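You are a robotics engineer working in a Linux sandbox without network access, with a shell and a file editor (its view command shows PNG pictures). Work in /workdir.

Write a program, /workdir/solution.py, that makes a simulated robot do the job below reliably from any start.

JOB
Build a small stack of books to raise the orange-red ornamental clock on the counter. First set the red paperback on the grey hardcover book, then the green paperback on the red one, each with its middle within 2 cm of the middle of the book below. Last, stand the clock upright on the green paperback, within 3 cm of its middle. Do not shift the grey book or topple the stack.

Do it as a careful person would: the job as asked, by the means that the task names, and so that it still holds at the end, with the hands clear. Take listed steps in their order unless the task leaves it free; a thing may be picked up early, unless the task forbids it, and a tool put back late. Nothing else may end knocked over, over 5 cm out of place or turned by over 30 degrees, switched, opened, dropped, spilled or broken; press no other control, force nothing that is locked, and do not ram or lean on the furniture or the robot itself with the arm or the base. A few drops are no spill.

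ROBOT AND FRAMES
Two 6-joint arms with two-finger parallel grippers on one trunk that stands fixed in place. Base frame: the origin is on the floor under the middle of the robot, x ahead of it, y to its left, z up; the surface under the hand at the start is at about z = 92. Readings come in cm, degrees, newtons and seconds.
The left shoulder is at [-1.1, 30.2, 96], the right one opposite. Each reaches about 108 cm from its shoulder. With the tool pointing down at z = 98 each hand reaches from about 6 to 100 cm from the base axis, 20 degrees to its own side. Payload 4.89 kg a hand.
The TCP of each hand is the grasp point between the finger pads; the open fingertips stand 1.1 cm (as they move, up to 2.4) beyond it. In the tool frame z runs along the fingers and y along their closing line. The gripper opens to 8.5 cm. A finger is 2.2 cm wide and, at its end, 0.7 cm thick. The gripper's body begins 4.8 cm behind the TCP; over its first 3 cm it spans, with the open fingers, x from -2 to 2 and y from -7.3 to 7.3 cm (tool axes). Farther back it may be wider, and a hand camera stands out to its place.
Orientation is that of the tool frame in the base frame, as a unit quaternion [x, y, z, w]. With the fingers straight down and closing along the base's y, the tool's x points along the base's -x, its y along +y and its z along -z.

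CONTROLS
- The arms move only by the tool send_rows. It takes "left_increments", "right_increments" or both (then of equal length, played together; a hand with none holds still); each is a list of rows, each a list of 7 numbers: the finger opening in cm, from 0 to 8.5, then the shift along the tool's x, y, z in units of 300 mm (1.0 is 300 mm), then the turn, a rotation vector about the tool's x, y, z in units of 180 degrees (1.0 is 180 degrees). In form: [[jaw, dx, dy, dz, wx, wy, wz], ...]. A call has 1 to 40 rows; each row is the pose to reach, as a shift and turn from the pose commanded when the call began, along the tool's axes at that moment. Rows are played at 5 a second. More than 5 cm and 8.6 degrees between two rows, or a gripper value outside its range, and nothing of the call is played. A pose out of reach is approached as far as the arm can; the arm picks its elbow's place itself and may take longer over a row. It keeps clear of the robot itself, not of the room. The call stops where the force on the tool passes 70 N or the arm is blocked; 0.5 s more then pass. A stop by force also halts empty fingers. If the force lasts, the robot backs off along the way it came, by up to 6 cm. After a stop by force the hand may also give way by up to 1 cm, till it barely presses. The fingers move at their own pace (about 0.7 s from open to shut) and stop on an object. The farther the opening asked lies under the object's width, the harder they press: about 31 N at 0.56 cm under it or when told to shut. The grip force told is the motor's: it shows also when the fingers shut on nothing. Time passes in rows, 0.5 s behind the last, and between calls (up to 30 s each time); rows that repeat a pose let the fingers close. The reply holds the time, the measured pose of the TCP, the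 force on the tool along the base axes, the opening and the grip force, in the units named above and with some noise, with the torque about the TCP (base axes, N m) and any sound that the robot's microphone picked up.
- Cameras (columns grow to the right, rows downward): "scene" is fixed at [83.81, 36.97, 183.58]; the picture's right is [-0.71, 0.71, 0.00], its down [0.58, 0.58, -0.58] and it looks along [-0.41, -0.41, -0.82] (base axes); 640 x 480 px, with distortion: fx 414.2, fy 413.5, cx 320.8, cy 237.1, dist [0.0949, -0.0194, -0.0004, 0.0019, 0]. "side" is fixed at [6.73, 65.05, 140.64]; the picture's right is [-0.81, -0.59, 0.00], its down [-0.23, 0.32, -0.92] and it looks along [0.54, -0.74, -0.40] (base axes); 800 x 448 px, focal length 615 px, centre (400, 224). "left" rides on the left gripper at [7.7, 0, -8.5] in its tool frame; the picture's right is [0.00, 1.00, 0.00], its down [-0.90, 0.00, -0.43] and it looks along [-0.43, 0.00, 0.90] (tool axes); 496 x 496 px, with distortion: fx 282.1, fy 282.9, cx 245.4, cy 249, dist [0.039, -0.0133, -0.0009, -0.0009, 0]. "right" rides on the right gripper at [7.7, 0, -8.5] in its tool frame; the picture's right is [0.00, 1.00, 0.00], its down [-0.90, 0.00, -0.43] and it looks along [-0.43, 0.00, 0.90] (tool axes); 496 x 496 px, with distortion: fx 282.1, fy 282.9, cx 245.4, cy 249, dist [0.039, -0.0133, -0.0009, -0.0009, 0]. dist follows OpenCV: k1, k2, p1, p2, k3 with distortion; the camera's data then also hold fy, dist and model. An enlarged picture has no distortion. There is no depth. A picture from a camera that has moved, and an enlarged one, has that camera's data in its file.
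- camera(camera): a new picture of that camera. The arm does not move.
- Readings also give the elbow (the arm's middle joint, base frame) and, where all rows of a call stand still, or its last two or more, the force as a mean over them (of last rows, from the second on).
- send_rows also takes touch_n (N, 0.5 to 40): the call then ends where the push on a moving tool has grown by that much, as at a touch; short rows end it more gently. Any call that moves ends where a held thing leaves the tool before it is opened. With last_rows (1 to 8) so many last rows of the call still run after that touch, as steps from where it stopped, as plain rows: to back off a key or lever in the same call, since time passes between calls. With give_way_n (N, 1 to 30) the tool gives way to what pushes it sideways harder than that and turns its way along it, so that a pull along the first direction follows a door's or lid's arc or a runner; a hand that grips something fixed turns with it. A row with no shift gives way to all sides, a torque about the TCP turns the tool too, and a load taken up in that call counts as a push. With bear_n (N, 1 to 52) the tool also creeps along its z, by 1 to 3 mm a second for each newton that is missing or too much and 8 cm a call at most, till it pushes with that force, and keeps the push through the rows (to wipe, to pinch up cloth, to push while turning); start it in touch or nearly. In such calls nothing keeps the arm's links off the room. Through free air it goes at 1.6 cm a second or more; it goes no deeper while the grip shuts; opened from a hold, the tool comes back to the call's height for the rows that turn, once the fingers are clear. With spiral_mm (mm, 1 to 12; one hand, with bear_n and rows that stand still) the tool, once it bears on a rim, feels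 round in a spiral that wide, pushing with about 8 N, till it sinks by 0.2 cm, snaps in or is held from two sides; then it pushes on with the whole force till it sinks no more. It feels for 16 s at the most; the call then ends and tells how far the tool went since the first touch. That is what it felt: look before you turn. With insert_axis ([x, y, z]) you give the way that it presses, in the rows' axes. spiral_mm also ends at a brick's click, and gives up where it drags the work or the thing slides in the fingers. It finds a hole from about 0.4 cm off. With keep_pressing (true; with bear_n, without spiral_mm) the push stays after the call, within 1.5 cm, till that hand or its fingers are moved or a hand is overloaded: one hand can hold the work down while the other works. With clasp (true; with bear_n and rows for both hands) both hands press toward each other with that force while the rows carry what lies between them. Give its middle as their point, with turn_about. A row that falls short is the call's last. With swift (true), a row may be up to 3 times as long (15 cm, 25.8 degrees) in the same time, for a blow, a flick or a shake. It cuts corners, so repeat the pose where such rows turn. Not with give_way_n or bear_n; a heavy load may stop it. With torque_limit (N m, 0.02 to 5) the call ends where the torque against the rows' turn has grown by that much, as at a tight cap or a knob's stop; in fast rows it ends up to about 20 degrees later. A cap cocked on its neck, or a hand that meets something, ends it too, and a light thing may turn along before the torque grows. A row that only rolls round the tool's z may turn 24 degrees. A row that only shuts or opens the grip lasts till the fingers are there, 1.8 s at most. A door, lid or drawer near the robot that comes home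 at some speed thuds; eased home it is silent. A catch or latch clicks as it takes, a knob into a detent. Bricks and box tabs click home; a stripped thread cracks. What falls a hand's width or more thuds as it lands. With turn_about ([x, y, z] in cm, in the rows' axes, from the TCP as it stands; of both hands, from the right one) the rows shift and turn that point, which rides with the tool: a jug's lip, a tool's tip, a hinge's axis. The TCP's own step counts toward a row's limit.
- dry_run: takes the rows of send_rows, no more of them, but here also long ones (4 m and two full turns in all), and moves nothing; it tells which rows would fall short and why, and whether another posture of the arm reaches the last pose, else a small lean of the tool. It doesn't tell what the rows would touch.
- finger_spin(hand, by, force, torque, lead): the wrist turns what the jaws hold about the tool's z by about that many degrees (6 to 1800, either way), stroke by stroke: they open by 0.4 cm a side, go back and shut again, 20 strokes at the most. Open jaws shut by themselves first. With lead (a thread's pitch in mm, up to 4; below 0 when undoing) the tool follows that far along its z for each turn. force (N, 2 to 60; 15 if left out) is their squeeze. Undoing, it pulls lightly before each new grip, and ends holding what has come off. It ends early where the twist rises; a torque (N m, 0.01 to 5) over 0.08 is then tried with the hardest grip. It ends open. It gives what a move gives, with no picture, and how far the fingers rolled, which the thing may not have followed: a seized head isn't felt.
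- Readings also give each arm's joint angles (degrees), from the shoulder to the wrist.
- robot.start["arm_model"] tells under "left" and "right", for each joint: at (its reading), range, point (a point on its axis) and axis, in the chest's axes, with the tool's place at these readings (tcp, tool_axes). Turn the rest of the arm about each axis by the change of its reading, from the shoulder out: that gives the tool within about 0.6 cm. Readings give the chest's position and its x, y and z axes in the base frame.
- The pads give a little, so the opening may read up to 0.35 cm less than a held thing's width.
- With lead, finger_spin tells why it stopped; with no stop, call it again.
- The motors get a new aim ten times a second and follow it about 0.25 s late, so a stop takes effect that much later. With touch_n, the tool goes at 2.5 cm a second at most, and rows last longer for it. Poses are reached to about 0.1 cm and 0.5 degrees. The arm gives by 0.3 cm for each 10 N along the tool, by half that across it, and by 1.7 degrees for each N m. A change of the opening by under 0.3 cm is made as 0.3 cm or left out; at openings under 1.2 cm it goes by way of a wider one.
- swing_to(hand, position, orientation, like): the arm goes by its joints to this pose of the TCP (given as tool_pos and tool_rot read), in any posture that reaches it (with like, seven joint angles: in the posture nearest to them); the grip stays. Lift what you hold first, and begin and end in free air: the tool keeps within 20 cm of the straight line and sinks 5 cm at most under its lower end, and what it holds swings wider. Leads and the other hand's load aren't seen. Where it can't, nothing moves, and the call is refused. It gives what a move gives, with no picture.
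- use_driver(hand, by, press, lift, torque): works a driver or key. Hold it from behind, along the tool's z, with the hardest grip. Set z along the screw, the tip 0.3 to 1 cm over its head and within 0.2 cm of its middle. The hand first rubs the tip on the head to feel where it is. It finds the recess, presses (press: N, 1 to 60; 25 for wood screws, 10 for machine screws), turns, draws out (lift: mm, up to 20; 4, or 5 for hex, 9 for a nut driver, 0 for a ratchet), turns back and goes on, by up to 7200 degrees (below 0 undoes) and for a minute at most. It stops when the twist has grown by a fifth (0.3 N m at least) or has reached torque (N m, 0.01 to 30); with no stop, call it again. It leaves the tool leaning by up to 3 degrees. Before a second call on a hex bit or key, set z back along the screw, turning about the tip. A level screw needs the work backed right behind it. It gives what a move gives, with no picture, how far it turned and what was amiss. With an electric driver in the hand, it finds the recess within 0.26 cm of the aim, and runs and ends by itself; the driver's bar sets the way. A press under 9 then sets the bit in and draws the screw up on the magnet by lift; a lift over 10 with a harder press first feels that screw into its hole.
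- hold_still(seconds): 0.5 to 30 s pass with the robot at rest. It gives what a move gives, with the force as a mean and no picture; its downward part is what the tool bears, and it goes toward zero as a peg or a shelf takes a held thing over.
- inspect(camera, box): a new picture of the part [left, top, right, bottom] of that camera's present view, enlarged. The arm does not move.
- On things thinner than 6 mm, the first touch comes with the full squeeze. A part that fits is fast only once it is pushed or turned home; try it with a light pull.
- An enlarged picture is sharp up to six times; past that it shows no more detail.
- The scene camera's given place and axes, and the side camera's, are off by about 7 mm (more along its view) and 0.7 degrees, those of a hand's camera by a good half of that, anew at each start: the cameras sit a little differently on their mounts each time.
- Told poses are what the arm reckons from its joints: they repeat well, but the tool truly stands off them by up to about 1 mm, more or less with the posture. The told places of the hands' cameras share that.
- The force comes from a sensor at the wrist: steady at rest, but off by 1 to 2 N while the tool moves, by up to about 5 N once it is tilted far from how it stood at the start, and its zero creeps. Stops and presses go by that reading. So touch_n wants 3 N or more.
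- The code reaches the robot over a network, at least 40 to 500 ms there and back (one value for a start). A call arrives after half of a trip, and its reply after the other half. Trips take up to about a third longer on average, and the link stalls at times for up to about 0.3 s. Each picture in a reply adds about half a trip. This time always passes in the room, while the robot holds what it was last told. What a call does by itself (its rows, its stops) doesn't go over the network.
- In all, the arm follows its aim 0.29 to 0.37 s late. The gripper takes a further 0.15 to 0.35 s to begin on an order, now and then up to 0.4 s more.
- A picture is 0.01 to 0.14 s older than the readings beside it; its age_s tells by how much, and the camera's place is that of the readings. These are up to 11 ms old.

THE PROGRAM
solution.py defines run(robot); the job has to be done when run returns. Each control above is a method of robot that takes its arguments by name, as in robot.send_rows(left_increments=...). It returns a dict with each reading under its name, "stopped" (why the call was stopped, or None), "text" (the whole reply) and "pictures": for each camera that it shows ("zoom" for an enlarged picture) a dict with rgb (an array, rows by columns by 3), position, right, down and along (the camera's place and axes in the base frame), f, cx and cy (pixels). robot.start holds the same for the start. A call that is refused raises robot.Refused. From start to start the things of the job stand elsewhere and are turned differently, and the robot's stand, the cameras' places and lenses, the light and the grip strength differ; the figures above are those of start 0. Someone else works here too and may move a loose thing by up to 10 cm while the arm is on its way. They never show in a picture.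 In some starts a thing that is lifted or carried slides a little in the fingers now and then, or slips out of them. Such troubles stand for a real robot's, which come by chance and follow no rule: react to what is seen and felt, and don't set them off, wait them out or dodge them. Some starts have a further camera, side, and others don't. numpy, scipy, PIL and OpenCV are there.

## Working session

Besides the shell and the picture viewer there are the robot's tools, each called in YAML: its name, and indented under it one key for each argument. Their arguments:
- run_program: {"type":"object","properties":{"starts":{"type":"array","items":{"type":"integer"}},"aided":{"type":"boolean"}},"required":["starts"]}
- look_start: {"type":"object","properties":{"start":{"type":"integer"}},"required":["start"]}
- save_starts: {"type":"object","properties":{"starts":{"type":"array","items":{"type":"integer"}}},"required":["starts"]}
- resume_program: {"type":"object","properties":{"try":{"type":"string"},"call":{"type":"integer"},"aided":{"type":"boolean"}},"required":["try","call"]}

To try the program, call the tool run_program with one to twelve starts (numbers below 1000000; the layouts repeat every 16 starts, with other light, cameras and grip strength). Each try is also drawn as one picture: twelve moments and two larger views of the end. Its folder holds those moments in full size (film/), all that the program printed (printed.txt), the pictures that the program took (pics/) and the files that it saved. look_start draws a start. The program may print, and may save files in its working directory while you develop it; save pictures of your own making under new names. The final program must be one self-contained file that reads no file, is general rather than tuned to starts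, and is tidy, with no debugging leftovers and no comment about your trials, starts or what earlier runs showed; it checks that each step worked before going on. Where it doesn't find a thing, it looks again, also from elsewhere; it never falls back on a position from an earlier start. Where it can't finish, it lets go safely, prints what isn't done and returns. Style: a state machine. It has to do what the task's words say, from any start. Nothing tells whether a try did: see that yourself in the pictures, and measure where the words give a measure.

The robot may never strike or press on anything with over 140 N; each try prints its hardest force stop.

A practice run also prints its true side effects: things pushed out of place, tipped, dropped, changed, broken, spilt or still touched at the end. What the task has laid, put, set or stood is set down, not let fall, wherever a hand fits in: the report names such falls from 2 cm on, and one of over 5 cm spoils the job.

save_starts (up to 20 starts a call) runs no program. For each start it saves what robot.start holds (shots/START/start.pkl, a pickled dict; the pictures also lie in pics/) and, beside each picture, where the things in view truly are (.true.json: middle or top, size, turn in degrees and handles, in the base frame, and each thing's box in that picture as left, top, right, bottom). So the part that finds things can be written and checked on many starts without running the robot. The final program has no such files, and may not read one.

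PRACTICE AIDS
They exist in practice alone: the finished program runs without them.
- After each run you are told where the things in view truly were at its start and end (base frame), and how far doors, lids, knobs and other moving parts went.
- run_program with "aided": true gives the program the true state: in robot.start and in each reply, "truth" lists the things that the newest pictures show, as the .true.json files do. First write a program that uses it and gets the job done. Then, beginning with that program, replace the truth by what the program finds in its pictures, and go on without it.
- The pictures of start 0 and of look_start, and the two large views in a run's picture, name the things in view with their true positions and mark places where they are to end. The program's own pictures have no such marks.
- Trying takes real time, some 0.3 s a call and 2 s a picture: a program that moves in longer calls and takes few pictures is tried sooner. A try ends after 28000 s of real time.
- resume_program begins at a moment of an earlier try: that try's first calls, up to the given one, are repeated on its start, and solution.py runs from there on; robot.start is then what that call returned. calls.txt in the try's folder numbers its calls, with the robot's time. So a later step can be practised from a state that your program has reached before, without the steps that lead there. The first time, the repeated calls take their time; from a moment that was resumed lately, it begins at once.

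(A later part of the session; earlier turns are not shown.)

run_program:
  starts: [208,209,210,211,212,213,214,215]

```text
start 208: the program ran to its end; ended at 257 s after 111 calls; force stops 0; side effects: none; picture: runs/037_start208/film.png
truly, at the start (base frame, cm): paperback middle [54.1, -36.5, 100.7], turned 0.0 degrees; book middle [48.8, 1.0, 93.6], turned -180.0 degrees; paperback middle [58.7, 23.0, 93.5], turned 178.0 degrees; ceramic clock middle [73.0, -18.9, 101.3], turned -108.0 degrees
truly, at the end (base frame, cm): paperback middle [49.1, 0.5, 96.9], turned -121.0 degrees; book middle [48.8, 1.0, 93.6], turned 105.0 degrees; paperback middle [49.0, 0.4, 100.1], turned 55.0 degrees; ceramic clock middle [49.0, 0.5, 110.9], turned -135.0 degrees
truly, parts that move: detergent drawer slides from 0 (shut) to 150 (open) mm: 0 at the start, 0 to 0 on the way, 0 at the end; wash temperature dial turns from -60 (shut) to 60 (open) degrees: -60 at the start, -60 to -60 on the way, -60 at the end; wash program dial turns from 0 (shut) to 260 (open) degrees: 0 at the start, 0 to 0 on the way, 0 at the end; tester plus contact arm turns from 0 (shut) to 100 (open) degrees: 100 at the start, 100 to 100 on the way, 100 at the end; galley faucet lever turns from 0 (shut) to 45 (open) degrees: 0 at the start, 0 to 0 on the way, 0 at the end; galley light switch turns from -6 (shut) to 6 (open) degrees: 6 at the start, 6 to 6 on the way, 6 at the end; washer delay button slides from 0 (shut) to 3 (open) mm: -0 at the start, -0 to -0 on the way, -0 at the end; washer power button slides from 0 (shut) to 3 (open) mm: -0 at the start, -0 to -0 on the way, -0 at the end
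done: the red paperback is on the grey hardcover, 0.9 cm from its middle
done: the green paperback is on the red paperback, 0.3 cm from its middle
done: the clock is on the green paperback, 0.2 cm from its middle

start 209: the program ran to its end; ended at 324 s after 140 calls; force stops 0; side effects: none; picture: runs/037_start209/film.png
truly, at the start (base frame, cm): paperback middle [48.5, -34.2, 100.7], turned 0.0 degrees; book middle [48.8, -4.0, 93.6], turned -180.0 degrees; paperback middle [58.7, 18.0, 93.5], turned 178.0 degrees; ceramic clock middle [79.5, -21.6, 101.3], turned -108.0 degrees
truly, at the end (base frame, cm): paperback middle [49.3, -4.0, 96.9], turned 136.0 degrees; book middle [48.8, -4.0, 93.6], turned -140.0 degrees; paperback middle [49.0, -3.9, 100.1], turned -120.0 degrees; ceramic clock middle [48.9, -3.8, 110.9], turned -132.0 degrees
truly, parts that move: detergent drawer slides from 0 (shut) to 150 (open) mm: 0 at the start, 0 to 0 on the way, 0 at the end; wash temperature dial turns from -60 (shut) to 60 (open) degrees: -60 at the start, -60 to -60 on the way, -60 at the end; galley light switch turns from -6 (shut) to 6 (open) degrees: 6 at the start, 6 to 6 on the way, 6 at the end; galley faucet lever turns from 0 (shut) to 45 (open) degrees: 0 at the start, 0 to 0 on the way, 0 at the end; washer start button slides from 0 (shut) to 3 (open) mm: -0 at the start, -0 to -0 on the way, -0 at the end; wash program dial turns from 0 (shut) to 260 (open) degrees: 0 at the start, 0 to 0 on the way, 0 at the end; washer soak button slides from 0 (shut) to 3 (open) mm: -0 at the start, -0 to -0 on the way, -0 at the end; washer extra rinse button slides from 0 (shut) to 3 (open) mm: -0 at the start, -0 to -0 on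 the way, -0 at the end
CARRY: the red paperback left the grip
GRASP: the fingers met something on their way to the green paperback
done: the red paperback is on the grey hardcover, 0.5 cm from its middle
done: the green paperback is on the red paperback, 0.2 cm from its middle
done: the clock is on the green paperback, 0.3 cm from its middle

start 210: the program ran to its end; ended at 208 s after 95 calls; force stops 0; side effects: none; picture: runs/037_start210/film.png
truly, at the start (base frame, cm): paperback middle [56.2, -29.5, 100.7], turned 0.0 degrees; book middle [48.8, -4.0, 93.6], turned -180.0 degrees; paperback middle [58.7, 18.0, 93.5], turned 178.0 degrees; ceramic clock middle [65.1, -24.6, 101.3], turned -108.0 degrees
truly, at the end (base frame, cm): paperback middle [49.1, -4.2, 96.9], turned 108.0 degrees; book middle [48.8, -4.0, 93.6], turned -159.0 degrees; paperback middle [49.2, -4.2, 100.1], turned -23.0 degrees; ceramic clock middle [48.5, -3.6, 110.9], turned -132.0 degrees; detergent drawer middle [31.6, 7.6, 78.8], slid to 0.0 (shut 0.0, open 15.0)
truly, parts that move: detergent drawer slides from 0 (shut) to 150 (open) mm: 0 at the start, 0 to 0 on the way, 0 at the end; wash temperature dial turns from -60 (shut) to 60 (open) degrees: -60 at the start, -60 to -60 on the way, -60 at the end; wash program dial turns from 0 (shut) to 260 (open) degrees: 0 at the start, 0 to 0 on the way, 0 at the end; galley light switch turns from -6 (shut) to 6 (open) degrees: 6 at the start, 6 to 6 on the way, 6 at the end; galley faucet lever turns from 0 (shut) to 45 (open) degrees: 0 at the start, 0 to 0 on the way, 0 at the end
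done: the red paperback is on the grey hardcover, 0.3 cm from its middle
done: the green paperback is on the red paperback, 0.1 cm from its middle
done: the clock is on the green paperback, 0.9 cm from its middle

start 211: the program ran to its end; ended at 231 s after 114 calls; force stops 0; side effects: none; picture: runs/037_start211/film.png
truly, at the start (base frame, cm): paperback middle [55.6, -37.9, 100.7], turned 0.0 degrees; book middle [48.8, -4.0, 93.6], turned -180.0 degrees; paperback middle [58.7, 18.0, 93.5], turned 178.0 degrees; ceramic clock middle [86.2, -14.2, 101.3], turned -108.0 degrees
truly, at the end (base frame, cm): paperback middle [49.9, -4.1, 96.9], turned 6.0 degrees; book middle [48.8, -4.0, 93.6], turned 176.0 degrees; paperback middle [50.8, -4.3, 100.1], turned 4.0 degrees; ceramic clock middle [50.4, -3.9, 110.9], turned -137.0 degrees; wash temperature dial middle [25.6, -22.1, 81.9], turned to -60.0 degrees (shut -60.0, open 60.0); detergent drawer middle [31.6, 7.6, 78.8], slid to 0.0 (shut 0.0, open 15.0)
truly, parts that move: detergent drawer slides from 0 (shut) to 150 (open) mm: 0 at the start, 0 to 0 on the way, 0 at the end; wash temperature dial turns from -60 (shut) to 60 (open) degrees: -60 at the start, -60 to -60 on the way, -60 at the end; wash program dial turns from 0 (shut) to 260 (open) degrees: 0 at the start, 0 to 0 on the way, 0 at the end; washer start button slides from 0 (shut) to 3 (open) mm: -0 at the start, -0 to -0 on the way, -0 at the end; washer power button slides from 0 (shut) to 3 (open) mm: -0 at the start, -0 to -0 on the way, -0 at the end; washer delay button slides from 0 (shut) to 3 (open) mm: -0 at the start, -0 to -0 on the way, -0 at the end; washer extra rinse button slides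 from 0 (shut) to 3 (open) mm: -0 at the start, -0 to -0 on the way, -0 at the end; galley faucet lever turns from 0 (shut) to 45 (open) degrees: 0 at the start, 0 to 0 on the way, 0 at the end
done: the red paperback is on the grey hardcover, 1.2 cm from its middle
done: the green paperback is on the red paperback, 0.9 cm from its middle
done: the clock is on the green paperback, 0.6 cm from its middle

start 212: the program ran to its end; ended at 287 s after 130 calls; force stops 0; side effects: none; picture: runs/037_start212/film.png
truly, at the start (base frame, cm): paperback middle [44.8, -20.0, 100.7], turned 0.0 degrees; book middle [63.8, 6.0, 93.6], turned -180.0 degrees; paperback middle [73.7, 28.0, 93.5], turned 178.0 degrees; ceramic clock middle [92.2, -30.4, 101.3], turned -108.0 degrees
truly, at the end (base frame, cm): paperback middle [64.6, 6.0, 96.9], turned -45.0 degrees; book middle [63.8, 6.0, 93.6], turned 176.0 degrees; paperback middle [64.7, 5.9, 100.1], turned 142.0 degrees; ceramic clock middle [65.1, 5.9, 110.9], turned -132.0 degrees; wash temperature dial middle [40.6, -12.1, 81.9], turned to -60.0 degrees (shut -60.0, open 60.0)
truly, parts that move: detergent drawer slides from 0 (shut) to 150 (open) mm: 0 at the start, 0 to 0 on the way, 0 at the end; wash temperature dial turns from -60 (shut) to 60 (open) degrees: -60 at the start, -60 to -60 on the way, -60 at the end; washer start button slides from 0 (shut) to 3 (open) mm: -0 at the start, -0 to -0 on the way, -0 at the end; wash program dial turns from 0 (shut) to 260 (open) degrees: 0 at the start, 0 to 0 on the way, 0 at the end; galley light switch turns from -6 (shut) to 6 (open) degrees: 6 at the start, 6 to 6 on the way, 6 at the end; galley faucet lever turns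 from 0 (shut) to 45 (open) degrees: 0 at the start, 0 to 0 on the way, 0 at the end; tester plus contact arm turns from 0 (shut) to 100 (open) degrees: 100 at the start, 100 to 100 on the way, 100 at the end
GRASP: the fingers met something on their way to the green paperback
done: the red paperback is on the grey hardcover, 0.7 cm from its middle
done: the green paperback is on the red paperback, 0.2 cm from its middle
done: the clock is on the green paperback, 0.3 cm from its middle

start 213: the program ran to its end; ended at 212 s after 105 calls; force stops 0; side effects: none; picture: runs/037_start213/film.png
truly, at the start (base frame, cm): paperback middle [41.5, -36.6, 100.7], turned 0.0 degrees; book middle [48.8, 1.0, 93.6], turned -180.0 degrees; paperback middle [58.7, 23.0, 93.5], turned 178.0 degrees; ceramic clock middle [89.5, -26.2, 101.3], turned -108.0 degrees
truly, at the end (base frame, cm): paperback middle [49.9, 0.7, 96.9], turned 81.0 degrees; book middle [48.8, 1.0, 93.6], turned 165.0 degrees; paperback middle [49.9, 1.0, 100.1], turned -109.0 degrees; ceramic clock middle [50.0, 0.8, 110.9], turned -132.0 degrees
truly, parts that move: detergent drawer slides from 0 (shut) to 150 (open) mm: 0 at the start, 0 to 0 on the way, 0 at the end; galley faucet lever turns from 0 (shut) to 45 (open) degrees: 0 at the start, 0 to 0 on the way, 0 at the end; galley light switch turns from -6 (shut) to 6 (open) degrees: 6 at the start, 6 to 6 on the way, 6 at the end
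done: the red paperback is on the grey hardcover, 1.2 cm from its middle
done: the green paperback is on the red paperback, 0.2 cm from its middle
done: the clock is on the green paperback, 0.4 cm from its middle

start 214: the program ran to its end; ended at 333 s after 131 calls; force stops 0; side effects: none; picture: runs/037_start214/film.png
truly, at the start (base frame, cm): paperback middle [62.2, -104.3, 86.4], turned 142.0 degrees; book middle [48.7, -4.0, 93.6], turned -180.0 degrees; paperback middle [58.7, 18.0, 93.5], turned 178.0 degrees; ceramic clock middle [74.6, -40.8, 101.3], turned -108.0 degrees; detergent drawer middle [31.6, 7.6, 78.8], slid to 0.0 (shut 0.0, open 15.0); wash temperature dial middle [25.6, -22.1, 81.9], turned to -60.0 degrees (shut -60.0, open 60.0)
truly, at the end (base frame, cm): paperback middle [48.4, -4.1, 96.9], turned 81.0 degrees; book middle [48.7, -4.0, 93.6], turned -10.0 degrees; paperback middle [48.7, -4.1, 100.1], turned -89.0 degrees; ceramic clock middle [48.4, -3.8, 110.9], turned -135.0 degrees; wash temperature dial middle [25.6, -22.1, 81.9], turned to -60.0 degrees (shut -60.0, open 60.0); detergent drawer middle [31.6, 7.6, 78.8], slid to 0.0 (shut 0.0, open 15.0)
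truly, parts that move: detergent drawer slides from 0 (shut) to 150 (open) mm: 0 at the start, 0 to 0 on the way, 0 at the end; wash temperature dial turns from -60 (shut) to 60 (open) degrees: -60 at the start, -60 to -60 on the way, -60 at the end; tester plus contact arm turns from 0 (shut) to 100 (open) degrees: 100 at the start, 100 to 100 on the way, 100 at the end; tester button slides from 0 (shut) to 3 (open) mm: -0 at the start, -0 to -0 on the way, -0 at the end; charging dock switch turns from -25 (shut) to 25 (open) degrees: -25 at the start, -25 to -25 on the way, -25 at the end; ultrasonic cleaner lid turns from 0 (shut) to 100 (open) degrees: -0 at the start, -0 to -0 on the way, -0 at the end; ultrasonic start button slides from 0 (shut) to 3 (open) mm: -0 at the start, -0 to -0 on the way, -0 at the end; galley faucet lever turns from 0 (shut) to 45 (open) degrees: 0 at the start, 0 to 0 on the way, 0 at the end
done: the red paperback is on the grey hardcover, 0.3 cm from its middle
done: the green paperback is on the red paperback, 0.2 cm from its middle
done: the clock is on the green paperback, 0.5 cm from its middle

start 215: the program ran to its end; ended at 224 s after 104 calls; force stops 0; side effects: none; picture: runs/037_start215/film.png
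truly, at the start (base frame, cm): paperback middle [37.2, -39.0, 100.7], turned 0.0 degrees; book middle [48.8, -4.0, 93.6], turned -180.0 degrees; paperback middle [58.7, 18.0, 93.5], turned 178.0 degrees; ceramic clock middle [59.2, -28.6, 101.3], turned -108.0 degrees; detergent drawer middle [31.6, 7.6, 78.8], slid to 0.0 (shut 0.0, open 15.0)
truly, at the end (base frame, cm): paperback middle [49.6, -4.0, 96.9], turned 70.0 degrees; book middle [48.8, -4.0, 93.6], turned -170.0 degrees; paperback middle [49.7, -4.0, 100.1], turned -104.0 degrees; ceramic clock middle [49.6, -3.8, 110.9], turned -132.0 degrees; wash temperature dial middle [25.6, -22.1, 81.9], turned to -60.0 degrees (shut -60.0, open 60.0); detergent drawer middle [31.6, 7.6, 78.8], slid to 0.0 (shut 0.0, open 15.0)
truly, parts that move: detergent drawer slides from 0 (shut) to 150 (open) mm: 0 at the start, 0 to 0 on the way, 0 at the end; wash temperature dial turns from -60 (shut) to 60 (open) degrees: -60 at the start, -60 to -60 on the way, -60 at the end; wash program dial turns from 0 (shut) to 260 (open) degrees: 0 at the start, 0 to 0 on the way, 0 at the end; washer start button slides from 0 (shut) to 3 (open) mm: -0 at the start, -0 to -0 on the way, -0 at the end; washer power button slides from 0 (shut) to 3 (open) mm: -0 at the start, -0 to -0 on the way, -0 at the end; washer delay button slides from 0 (shut) to 3 (open) mm: -0 at the start, -0 to -0 on the way, -0 at the end; washer extra rinse button slides from 0 (shut) to 3 (open) mm: -0 at the start, -0 to -0 on the way, -0 at the end; galley light switch turns from -6 (shut) to 6 (open) degrees: 6 at the start, 6 to 6 on the way, 6 at the end
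done: the red paperback is on the grey hardcover, 1.1 cm from its middle
done: the green paperback is on the red paperback, 0.2 cm from its middle
done: the clock is on the green paperback, 0.2 cm from its middle
```

```bash
cd /workdir; cmp dev/sol.py solution.py && echo same; ls runs | tail -9; ls runs/037_start209 | head; cat runs/037_start209/calls.txt | grep -v camera | cut -c1-260 | head -60
```

```text
same
036_start9
037_start208
037_start209
037_start210
037_start211
037_start212
037_start213
037_start214
037_start215
calls.txt
film
film.png
pics
printed.txt
solution.py
1 7.4 s send_rows
2 12.2 s send_rows
7 21.8 s send_rows
12 28.4 s send_rows
13 32.9 s send_rows
14 35.6 s send_rows
15 40.2 s send_rows
16 42.5 s send_rows
17 44.7 s send_rows
22 54.1 s send_rows
27 61.1 s send_rows
32 66.2 s send_rows
33 70.9 s send_rows
34 73.0 s send_rows
35 78.0 s send_rows
40 83.0 s send_rows
41 88.0 s send_rows
46 93.7 s send_rows
47 100.8 s send_rows
48 102.6 s send_rows
49 107.0 s send_rows
54 119.8 s send_rows
55 128.7 s send_rows
56 133.4 s send_rows
61 138.3 s send_rows
62 141.5 s send_rows
63 143.8 s send_rows
64 146.1 s send_rows
69 161.2 s send_rows
70 165.0 s send_rows
75 173.4 s send_rows
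76 182.4 s send_rows
77 190.3 s send_rows
82 194.4 s send_rows
83 198.1 s send_rows
84 199.5 s send_rows
85 201.6 s send_rows
86 203.1 s send_rows
87 204.6 s send_rows
88 208.8 s send_rows
89 213.0 s send_rows
90 217.1 s send_rows
91 221.2 s send_rows
96 226.5 s send_rows
97 228.9 s send_rows
102 235.3 s send_rows
103 237.2 s send_rows
104 241.2 s send_rows
105 247.3 s send_rows
110 258.4 s send_rows
115 266.8 s send_rows
116 271.2 s send_rows
117 273.3 s send_rows
118 278.3 s send_rows
123 290.8 s send_rows
128 302.5 s send_rows
129 307.5 s send_rows
134 316.3 s send_rows
135 318.6 s send_rows
136 322.8 s send_rows
```

View /workdir/runs/037_start209/film.png

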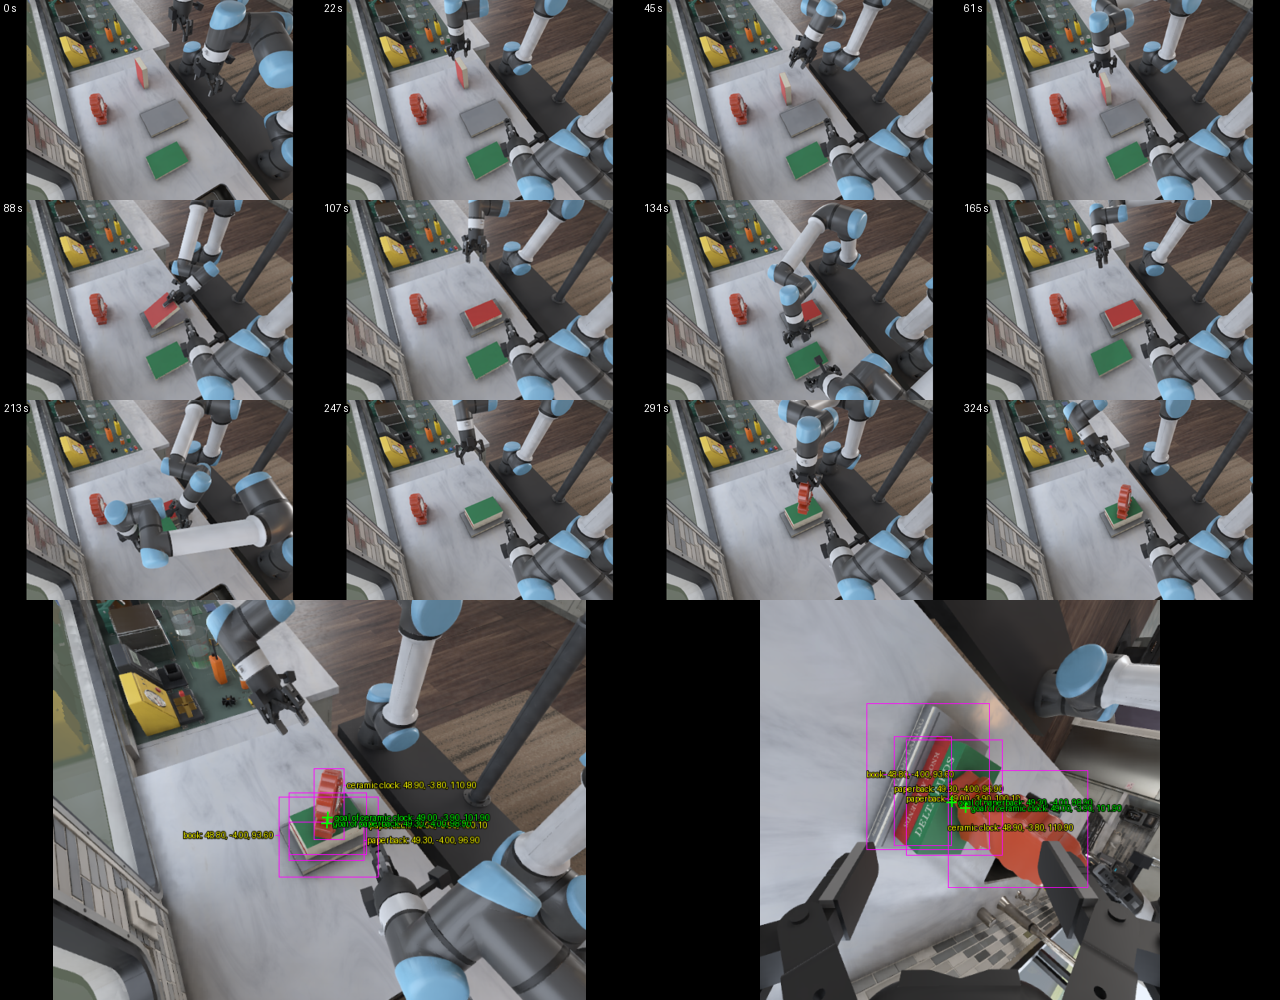

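```bash
cd /workdir; ls runs/037_start209/pics | grep -E '^0(5|6)' | grep png | tr '\n' ' '; echo; grep -v camera runs/037_start212/calls.txt | tr '\n' ';'; echo; ls runs/037_start212/pics | grep scene.png | tr '\n' ' '; ls runs/037_start209/pics | grep scene.png | tr '\n' ' '; cat dev/mont.py; ls runs/037_start209/film
```

```text
052_scene.png 053_right.png 054_left.png 055_side.png 063_scene.png 064_right.png 065_left.png 066_side.png 
1 6.4 s send_rows;2 9.8 s send_rows;7 17.2 s send_rows;12 22.3 s send_rows;13 26.8 s send_rows;14 28.8 s send_rows;15 33.7 s send_rows;20 40.8 s send_rows;25 44.8 s send_rows;26 49.7 s send_rows;31 54.5 s send_rows;32 61.4 s send_rows;33 63.2 s send_rows;34 67.0 s send_rows;39 74.5 s send_rows;40 83.3 s send_rows;41 87.1 s send_rows;46 90.5 s send_rows;47 93.4 s send_rows;48 95.6 s send_rows;49 97.8 s send_rows;54 109.6 s send_rows;55 117.8 s send_rows;60 125.2 s send_rows;61 133.8 s send_rows;66 138.5 s send_rows;67 142.2 s send_rows;68 143.6 s send_rows;69 145.6 s send_rows;70 146.9 s send_rows;71 148.3 s send_rows;72 149.6 s send_rows;73 153.7 s send_rows;74 157.7 s send_rows;75 161.0 s send_rows;80 166.1 s send_rows;81 169.4 s send_rows;86 176.0 s send_rows;87 178.5 s send_rows;92 189.2 s send_rows;93 191.0 s send_rows;94 198.4 s send_rows;95 205.8 s send_rows;100 214.2 s send_rows;105 223.7 s send_rows;106 228.2 s send_rows;107 230.8 s send_rows;108 236.1 s send_rows;113 250.1 s send_rows;118 262.6 s send_rows;119 267.5 s send_rows;124 280.6 s send_rows;125 282.7 s send_rows;126 286.2 s send_rows;
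000_scene.png 004_scene.png 010_scene.png 020_scene.png 026_scene.png 033_scene.png 043_scene.png 052_scene.png 061_scene.png 069_scene.png 077_scene.png 093_scene.png 099_scene.png 105_scene.png 115_scene.png 120_scene.png 129_scene.png 135_scene.png 142_scene.png 150_scene.png 000_scene.png 004_scene.png 010_scene.png 023_scene.png 029_scene.png 035_scene.png 045_scene.png 052_scene.png 063_scene.png 072_scene.png 081_scene.png 088_scene.png 096_scene.png 112_scene.png 118_scene.png 127_scene.png 132_scene.png 141_scene.png 146_scene.png 153_scene.png 160_scene.png import sys
from PIL import Image
def mont(files,cols,out,scale=1):
    ims=[Image.open(f).convert('RGB') if isinstance(f,str) else f for f in files]
    w=max(i.width for i in ims); h=max(i.height for i in ims); rows=(len(ims)+cols-1)//cols
    M=Image.new('RGB',(w*cols,h*rows))
    for k,i in enumerate(ims): M.paste(i,((k%cols)*w,(k//cols)*h))
    if scale!=1: M=M.resize((int(M.width*scale),int(M.height*scale)),Image.LANCZOS)
    M.save(out)
if __name__=='__main__':
    mont(sys.argv[4:],int(sys.argv[1]),sys.argv[3],float(sys.argv[2]))
00_0s.png
01_22s.png
02_45s.png
03_61s.png
04_88s.png
05_107s.png
06_134s.png
07_165s.png
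08_213s.png
09_247s.png
10_291s.png
11_324s.png
```

View /workdir/runs/037_start212/film.png

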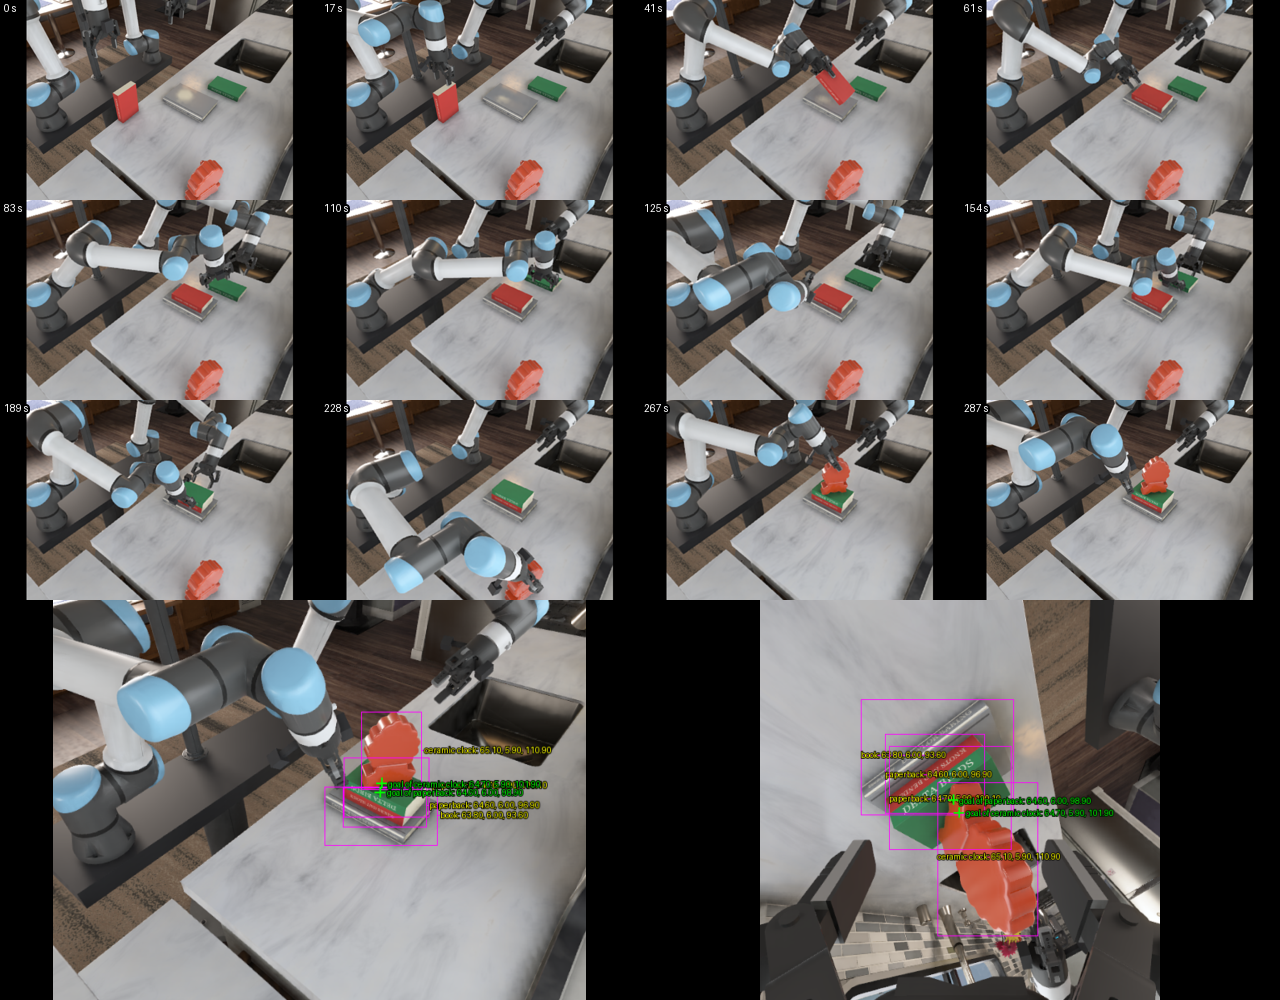

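```bash
cd /workdir; ls runs/037_start212/pics | grep -E '^0(4|5|6).*png' | tr '\n' ' '; ls runs/037_start209/pics | grep -E '^0(6|7|8).*png' | tr '\n' ' '; cd runs; python3 ../dev/mont.py 4 0.6 /tmp/m.png 037_start209/pics/072_scene.png 037_start209/pics/073_right.png 037_start209/pics/074_left.png 037_start209/pics/075_side.png 037_start209/pics/081_scene.png 037_start209/pics/082_right.png 037_start209/pics/083_left.png 037_start209/pics/084_side.png 037_start212/pics/052_scene.png 037_start212/pics/053_right.png 037_start212/pics/054_left.png 037_start212/pics/055_side.png 037_start212/pics/061_scene.png 037_start212/pics/062_right.png 037_start212/pics/063_left.png 037_start212/pics/064_side.png
```

```text
043_scene.png 044_right.png 045_left.png 046_side.png 052_scene.png 053_right.png 054_left.png 055_side.png 061_scene.png 062_right.png 063_left.png 064_side.png 069_scene.png 063_scene.png 064_right.png 065_left.png 066_side.png 072_scene.png 073_right.png 074_left.png 075_side.png 081_scene.png 082_right.png 083_left.png 084_side.png 088_scene.png 089_right.png 
```

View /tmp/m.png

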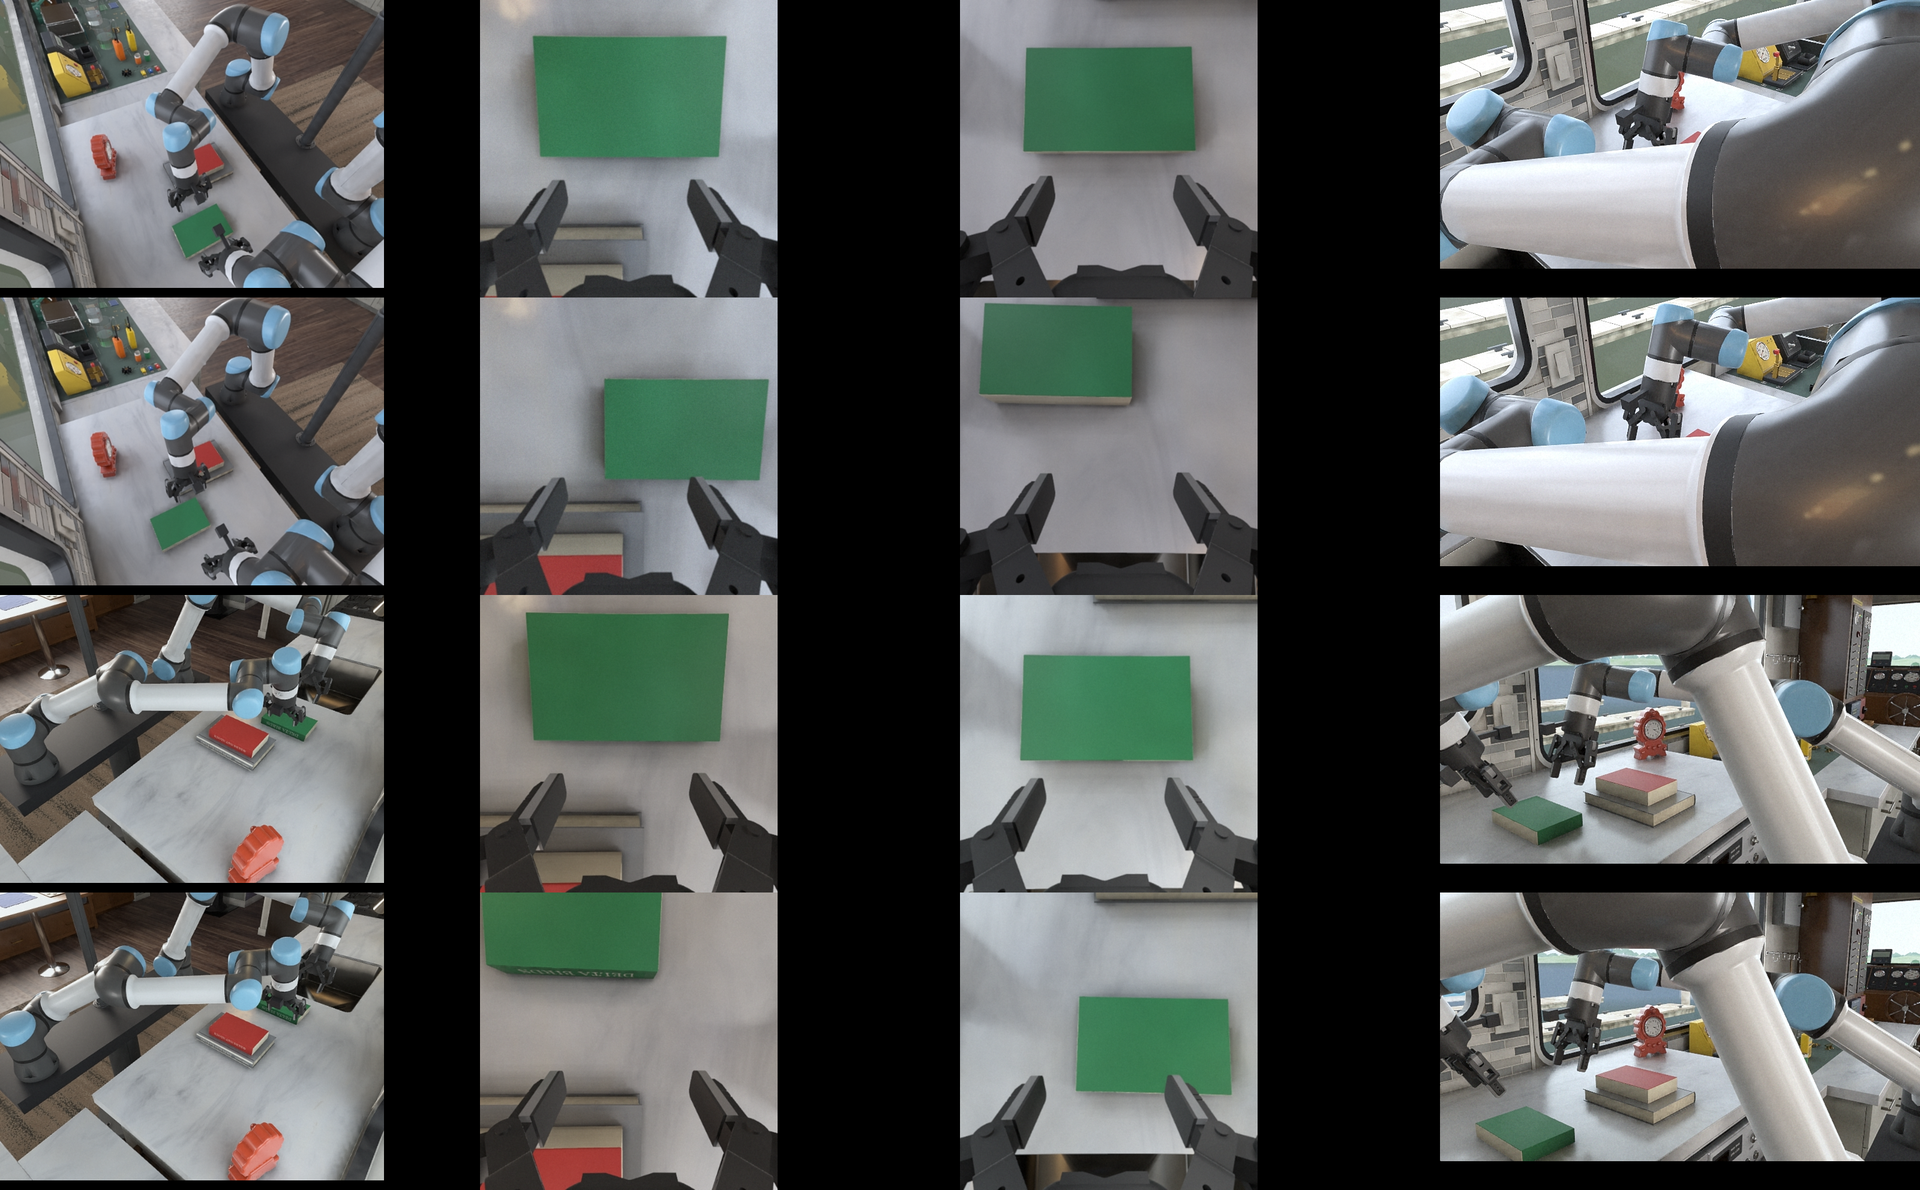

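run_program:
  starts: [216,217,218,219,220,221,222,223]

```text
start 216: the program ran to its end; ended at 200 s after 105 calls; force stops 0; side effects: none; picture: runs/038_start216/film.png
truly, at the start (base frame, cm): paperback middle [36.8, -40.4, 100.7], turned 0.0 degrees; book middle [48.8, 1.0, 93.6], turned -180.0 degrees; paperback middle [58.7, 23.0, 93.5], turned 178.0 degrees; ceramic clock middle [82.7, -24.2, 101.3], turned -108.0 degrees
truly, at the end (base frame, cm): paperback middle [49.2, 1.2, 96.9], turned 166.0 degrees; book middle [48.8, 1.0, 93.6], turned -95.0 degrees; paperback middle [49.0, 1.0, 100.1], turned -32.0 degrees; ceramic clock middle [48.4, 1.5, 110.9], turned -129.0 degrees; wash temperature dial middle [25.6, -17.1, 81.9], turned to -60.0 degrees (shut -60.0, open 60.0); detergent drawer middle [31.6, 12.6, 78.8], slid to 0.0 (shut 0.0, open 15.0)
truly, parts that move: detergent drawer slides from 0 (shut) to 150 (open) mm: 0 at the start, 0 to 0 on the way, 0 at the end; wash temperature dial turns from -60 (shut) to 60 (open) degrees: -60 at the start, -60 to -60 on the way, -60 at the end; wash program dial turns from 0 (shut) to 260 (open) degrees: 0 at the start, 0 to 0 on the way, 0 at the end; washer delay button slides from 0 (shut) to 3 (open) mm: -0 at the start, -0 to -0 on the way, -0 at the end; washer extra rinse button slides from 0 (shut) to 3 (open) mm: -0 at the start, -0 to -0 on the way, -0 at the end; washer soak button slides from 0 (shut) to 3 (open) mm: -0 at the start, -0 to -0 on the way, -0 at the end; galley faucet lever turns from 0 (shut) to 45 (open) degrees: 0 at the start, 0 to 0 on the way, 0 at the end; galley light switch turns from -6 (shut) to 6 (open) degrees: 6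 at the start, 6 to 6 on the way, 6 at the end
done: the red paperback is on the grey hardcover, 0.3 cm from its middle
done: the green paperback is on the red paperback, 0.0 cm from its middle
done: the clock is on the green paperback, 0.6 cm from its middle

start 217: the program ran to its end; ended at 219 s after 106 calls; force stops 0; side effects: none; picture: runs/038_start217/film.png
truly, at the start (base frame, cm): paperback middle [45.1, -37.2, 100.7], turned 0.0 degrees; book middle [48.8, 6.0, 93.6], turned -180.0 degrees; paperback middle [58.7, 28.0, 93.5], turned 178.0 degrees; ceramic clock middle [70.9, -27.6, 101.3], turned -108.0 degrees; detergent drawer middle [31.6, 17.6, 78.8], slid to 0.0 (shut 0.0, open 15.0)
truly, at the end (base frame, cm): paperback middle [49.6, 5.9, 96.9], turned -115.0 degrees; book middle [48.8, 6.0, 93.6], turned 129.0 degrees; paperback middle [49.3, 5.5, 100.1], turned 59.0 degrees; ceramic clock middle [49.2, 5.6, 110.9], turned -132.0 degrees; wash temperature dial middle [25.6, -12.1, 81.9], turned to -60.0 degrees (shut -60.0, open 60.0)
truly, parts that move: detergent drawer slides from 0 (shut) to 150 (open) mm: 0 at the start, 0 to 0 on the way, 0 at the end; wash temperature dial turns from -60 (shut) to 60 (open) degrees: -60 at the start, -60 to -60 on the way, -60 at the end; wash program dial turns from 0 (shut) to 260 (open) degrees: 0 at the start, 0 to 0 on the way, 0 at the end; tester plus contact arm turns from 0 (shut) to 100 (open) degrees: 100 at the start, 100 to 100 on the way, 100 at the end; washer delay button slides from 0 (shut) to 3 (open) mm: -0 at the start, -0 to -0 on the way, -0 at the end; washer power button slides from 0 (shut) to 3 (open) mm: -0 at the start, -0 to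 -0 on the way, -0 at the end; washer start button slides from 0 (shut) to 3 (open) mm: -0 at the start, -0 to -0 on the way, -0 at the end; galley light switch turns from -6 (shut) to 6 (open) degrees: 6 at the start, 6 to 6 on the way, 6 at the end
done: the red paperback is on the grey hardcover, 0.8 cm from its middle
done: the green paperback is on the red paperback, 0.3 cm from its middle
done: the clock is on the green paperback, 0.5 cm from its middle

start 218: the program ran to its end; ended at 241 s after 116 calls; force stops 0; side effects: none; picture: runs/038_start218/film.png
truly, at the start (base frame, cm): paperback middle [56.5, -34.1, 100.7], turned 0.0 degrees; book middle [48.8, 1.0, 93.6], turned -180.0 degrees; paperback middle [58.7, 23.0, 93.5], turned 178.0 degrees; ceramic clock middle [76.6, -37.7, 101.3], turned -108.0 degrees
truly, at the end (base frame, cm): paperback middle [49.5, 0.7, 96.9], turned 94.0 degrees; book middle [48.8, 1.0, 93.6], turned 169.0 degrees; paperback middle [49.6, 0.7, 100.1], turned -84.0 degrees; ceramic clock middle [49.4, 1.3, 110.9], turned -132.0 degrees
truly, parts that move: detergent drawer slides from 0 (shut) to 150 (open) mm: 0 at the start, 0 to 0 on the way, 0 at the end; wash temperature dial turns from -60 (shut) to 60 (open) degrees: -60 at the start, -60 to -60 on the way, -60 at the end; tester plus contact arm turns from 0 (shut) to 100 (open) degrees: 100 at the start, 100 to 100 on the way, 100 at the end; galley faucet lever turns from 0 (shut) to 45 (open) degrees: 0 at the start, 0 to 0 on the way, 0 at the end; galley light switch turns from -6 (shut) to 6 (open) degrees: 6 at the start, 6 to 6 on the way, 6 at the end
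done: the red paperback is on the grey hardcover, 1.1 cm from its middle
done: the green paperback is on the red paperback, 0.1 cm from its middle
done: the clock is on the green paperback, 0.5 cm from its middle

start 219: the program ran to its end; ended at 196 s after 105 calls; force stops 0; side effects: none; picture: runs/038_start219/film.png
truly, at the start (base frame, cm): paperback middle [41.6, -41.2, 100.7], turned 0.0 degrees; book middle [53.8, 1.0, 93.6], turned -180.0 degrees; paperback middle [63.7, 23.0, 93.5], turned 178.0 degrees; ceramic clock middle [73.2, -21.8, 101.3], turned -108.0 degrees
truly, at the end (base frame, cm): paperback middle [54.4, 0.9, 96.9], turned 68.0 degrees; book middle [53.8, 1.0, 93.6], turned -157.0 degrees; paperback middle [54.8, 1.2, 100.1], turned -110.0 degrees; ceramic clock middle [54.7, 1.3, 110.9], turned -133.0 degrees; wash temperature dial middle [30.6, -17.1, 81.9], turned to -60.0 degrees (shut -60.0, open 60.0); detergent drawer middle [36.6, 12.6, 78.8], slid to 0.0 (shut 0.0, open 15.0)
truly, parts that move: detergent drawer slides from 0 (shut) to 150 (open) mm: 0 at the start, 0 to 0 on the way, 0 at the end; wash temperature dial turns from -60 (shut) to 60 (open) degrees: -60 at the start, -60 to -60 on the way, -60 at the end; wash program dial turns from 0 (shut) to 260 (open) degrees: 0 at the start, 0 to 0 on the way, 0 at the end; washer start button slides from 0 (shut) to 3 (open) mm: -0 at the start, -0 to -0 on the way, -0 at the end; washer power button slides from 0 (shut) to 3 (open) mm: -0 at the start, -0 to -0 on the way, -0 at the end; washer delay button slides from 0 (shut) to 3 (open) mm: -0 at the start, -0 to -0 on the way, -0 at the end; washer extra rinse button slides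 from 0 (shut) to 3 (open) mm: -0 at the start, -0 to -0 on the way, -0 at the end; galley light switch turns from -6 (shut) to 6 (open) degrees: 6 at the start, 6 to 6 on the way, 6 at the end
done: the red paperback is on the grey hardcover, 0.6 cm from its middle
done: the green paperback is on the red paperback, 0.3 cm from its middle
done: the clock is on the green paperback, 0.3 cm from its middle

start 220: the program ran to its end; ended at 235 s after 106 calls; force stops 0; side effects: none; picture: runs/038_start220/film.png
truly, at the start (base frame, cm): paperback middle [47.0, -34.5, 100.7], turned 0.0 degrees; book middle [48.8, 6.0, 93.6], turned -180.0 degrees; paperback middle [58.7, 28.0, 93.5], turned 178.0 degrees; ceramic clock middle [78.9, -14.2, 101.3], turned -108.0 degrees
truly, at the end (base frame, cm): paperback middle [49.2, 5.8, 96.9], turned 121.0 degrees; book middle [48.8, 6.0, 93.6], turned -142.0 degrees; paperback middle [49.0, 5.9, 100.1], turned -61.0 degrees; ceramic clock middle [48.6, 6.3, 110.9], turned -132.0 degrees; detergent drawer middle [31.6, 17.6, 78.8], slid to 0.0 (shut 0.0, open 15.0)
truly, parts that move: detergent drawer slides from 0 (shut) to 150 (open) mm: 0 at the start, 0 to 0 on the way, 0 at the end; wash temperature dial turns from -60 (shut) to 60 (open) degrees: -60 at the start, -60 to -60 on the way, -60 at the end; wash program dial turns from 0 (shut) to 260 (open) degrees: 0 at the start, 0 to 0 on the way, 0 at the end; tester plus contact arm turns from 0 (shut) to 100 (open) degrees: 100 at the start, 100 to 100 on the way, 100 at the end; washer extra rinse button slides from 0 (shut) to 3 (open) mm: -0 at the start, -0 to -0 on the way, -0 at the end; washer soak button slides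 from 0 (shut) to 3 (open) mm: -0 at the start, -0 to -0 on the way, -0 at the end; galley faucet lever turns from 0 (shut) to 45 (open) degrees: 0 at the start, 0 to 0 on the way, 0 at the end; galley light switch turns from -6 (shut) to 6 (open) degrees: 6 at the start, 6 to 6 on the way, 6 at the end
done: the red paperback is on the grey hardcover, 0.7 cm from its middle
done: the green paperback is on the red paperback, 0.4 cm from its middle
done: the clock is on the green paperback, 0.8 cm from its middle

start 221: the program ran to its end; ended at 222 s after 101 calls; force stops 0; side effects: none; picture: runs/038_start221/film.png
truly, at the start (base frame, cm): paperback middle [44.0, -28.9, 100.7], turned 0.0 degrees; book middle [48.8, 1.0, 93.6], turned -180.0 degrees; paperback middle [58.7, 23.0, 93.5], turned 178.0 degrees; ceramic clock middle [66.9, -14.0, 101.3], turned -108.0 degrees
truly, at the end (base frame, cm): paperback middle [49.2, 1.0, 96.9], turned 96.0 degrees; book middle [48.8, 1.0, 93.6], turned -129.0 degrees; paperback middle [49.3, 1.1, 100.1], turned -81.0 degrees; ceramic clock middle [48.9, 1.5, 110.9], turned -134.0 degrees; wash temperature dial middle [25.6, -17.1, 81.9], turned to -60.0 degrees (shut -60.0, open 60.0)
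truly, parts that move: detergent drawer slides from 0 (shut) to 150 (open) mm: 0 at the start, 0 to 0 on the way, 0 at the end; wash temperature dial turns from -60 (shut) to 60 (open) degrees: -60 at the start, -60 to -60 on the way, -60 at the end; washer start button slides from 0 (shut) to 3 (open) mm: -0 at the start, -0 to -0 on the way, -0 at the end; washer power button slides from 0 (shut) to 3 (open) mm: -0 at the start, -0 to -0 on the way, -0 at the end; galley faucet lever turns from 0 (shut) to 45 (open) degrees: 0 at the start, 0 to 0 on the way, 0 at the end; galley light switch turns from -6 (shut) to 6 (open) degrees: 6 at the start, 6 to 6 on the way, 6 at the end; wash program dial turns from 0 (shut) to 260 (open) degrees: 0 at the start, 0 to 0 on the way, 0 at the end
done: the red paperback is on the grey hardcover, 0.5 cm from its middle
done: the green paperback is on the red paperback, 0.3 cm from its middle
done: the clock is on the green paperback, 0.4 cm from its middle

start 222: the program ran to its end; ended at 227 s after 96 calls; force stops 0; side effects: none; picture: runs/038_start222/film.png
truly, at the start (base frame, cm): paperback middle [58.5, -31.2, 100.7], turned 0.0 degrees; book middle [53.8, -4.0, 93.6], turned -180.0 degrees; paperback middle [63.7, 18.0, 93.5], turned 178.0 degrees; ceramic clock middle [74.2, -12.1, 101.3], turned -108.0 degrees
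truly, at the end (base frame, cm): paperback middle [54.4, -4.0, 96.9], turned 73.0 degrees; book middle [53.8, -4.0, 93.6], turned -150.0 degrees; paperback middle [54.6, -3.9, 100.1], turned -102.0 degrees; ceramic clock middle [54.6, -3.6, 110.9], turned -133.0 degrees; wash temperature dial middle [30.6, -22.1, 81.9], turned to -60.0 degrees (shut -60.0, open 60.0); detergent drawer middle [36.6, 7.6, 78.8], slid to 0.0 (shut 0.0, open 15.0)
truly, parts that move: detergent drawer slides from 0 (shut) to 150 (open) mm: 0 at the start, 0 to 0 on the way, 0 at the end; wash temperature dial turns from -60 (shut) to 60 (open) degrees: -60 at the start, -60 to -60 on the way, -60 at the end; wash program dial turns from 0 (shut) to 260 (open) degrees: 0 at the start, 0 to 0 on the way, 0 at the end; washer start button slides from 0 (shut) to 3 (open) mm: -0 at the start, -0 to -0 on the way, -0 at the end; washer power button slides from 0 (shut) to 3 (open) mm: -0 at the start, -0 to -0 on the way, -0 at the end; galley faucet lever turns from 0 (shut) to 45 (open) degrees: 0 at the start, 0 to 0 on the way, 0 at the end; galley light switch turns from -6 (shut) to 6 (open) degrees: 6 at the start, 6 to 6 on the way, 6 at the end
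done: the red paperback is on the grey hardcover, 0.8 cm from its middle
done: the green paperback is on the red paperback, 0.2 cm from its middle
done: the clock is on the green paperback, 0.3 cm from its middle

start 223: the program ran to its end; ended at 211 s after 105 calls; force stops 0; side effects: none; picture: runs/038_start223/film.png
truly, at the start (base frame, cm): paperback middle [51.1, -31.4, 100.7], turned 0.0 degrees; book middle [48.8, 1.0, 93.6], turned -180.0 degrees; paperback middle [58.7, 23.0, 93.5], turned 178.0 degrees; ceramic clock middle [80.9, -22.8, 101.3], turned -108.0 degrees
truly, at the end (base frame, cm): paperback middle [48.3, 0.5, 96.9], turned -147.0 degrees; book middle [48.8, 1.0, 93.6], turned 59.0 degrees; paperback middle [48.1, 0.2, 100.1], turned 1.0 degrees; ceramic clock middle [47.8, 0.6, 110.9], turned -132.0 degrees; wash temperature dial middle [25.6, -17.1, 81.9], turned to -60.0 degrees (shut -60.0, open 60.0); detergent drawer middle [31.6, 12.6, 78.8], slid to 0.0 (shut 0.0, open 15.0)
truly, parts that move: detergent drawer slides from 0 (shut) to 150 (open) mm: 0 at the start, 0 to 0 on the way, 0 at the end; wash temperature dial turns from -60 (shut) to 60 (open) degrees: -60 at the start, -60 to -60 on the way, -60 at the end; wash program dial turns from 0 (shut) to 260 (open) degrees: 0 at the start, 0 to 0 on the way, 0 at the end; washer start button slides from 0 (shut) to 3 (open) mm: -0 at the start, -0 to -0 on the way, -0 at the end; washer power button slides from 0 (shut) to 3 (open) mm: -0 at the start, -0 to -0 on the way, -0 at the end; washer delay button slides from 0 (shut) to 3 (open) mm: -0 at the start, -0 to -0 on the way, -0 at the end; galley faucet lever turns from 0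 (shut) to 45 (open) degrees: 0 at the start, 0 to 0 on the way, 0 at the end; galley light switch turns from -6 (shut) to 6 (open) degrees: 6 at the start, 6 to 6 on the way, 6 at the end
done: the red paperback is on the grey hardcover, 1.0 cm from its middle
done: the green paperback is on the red paperback, 0.2 cm from its middle
done: the clock is on the green paperback, 0.5 cm from its middle
```

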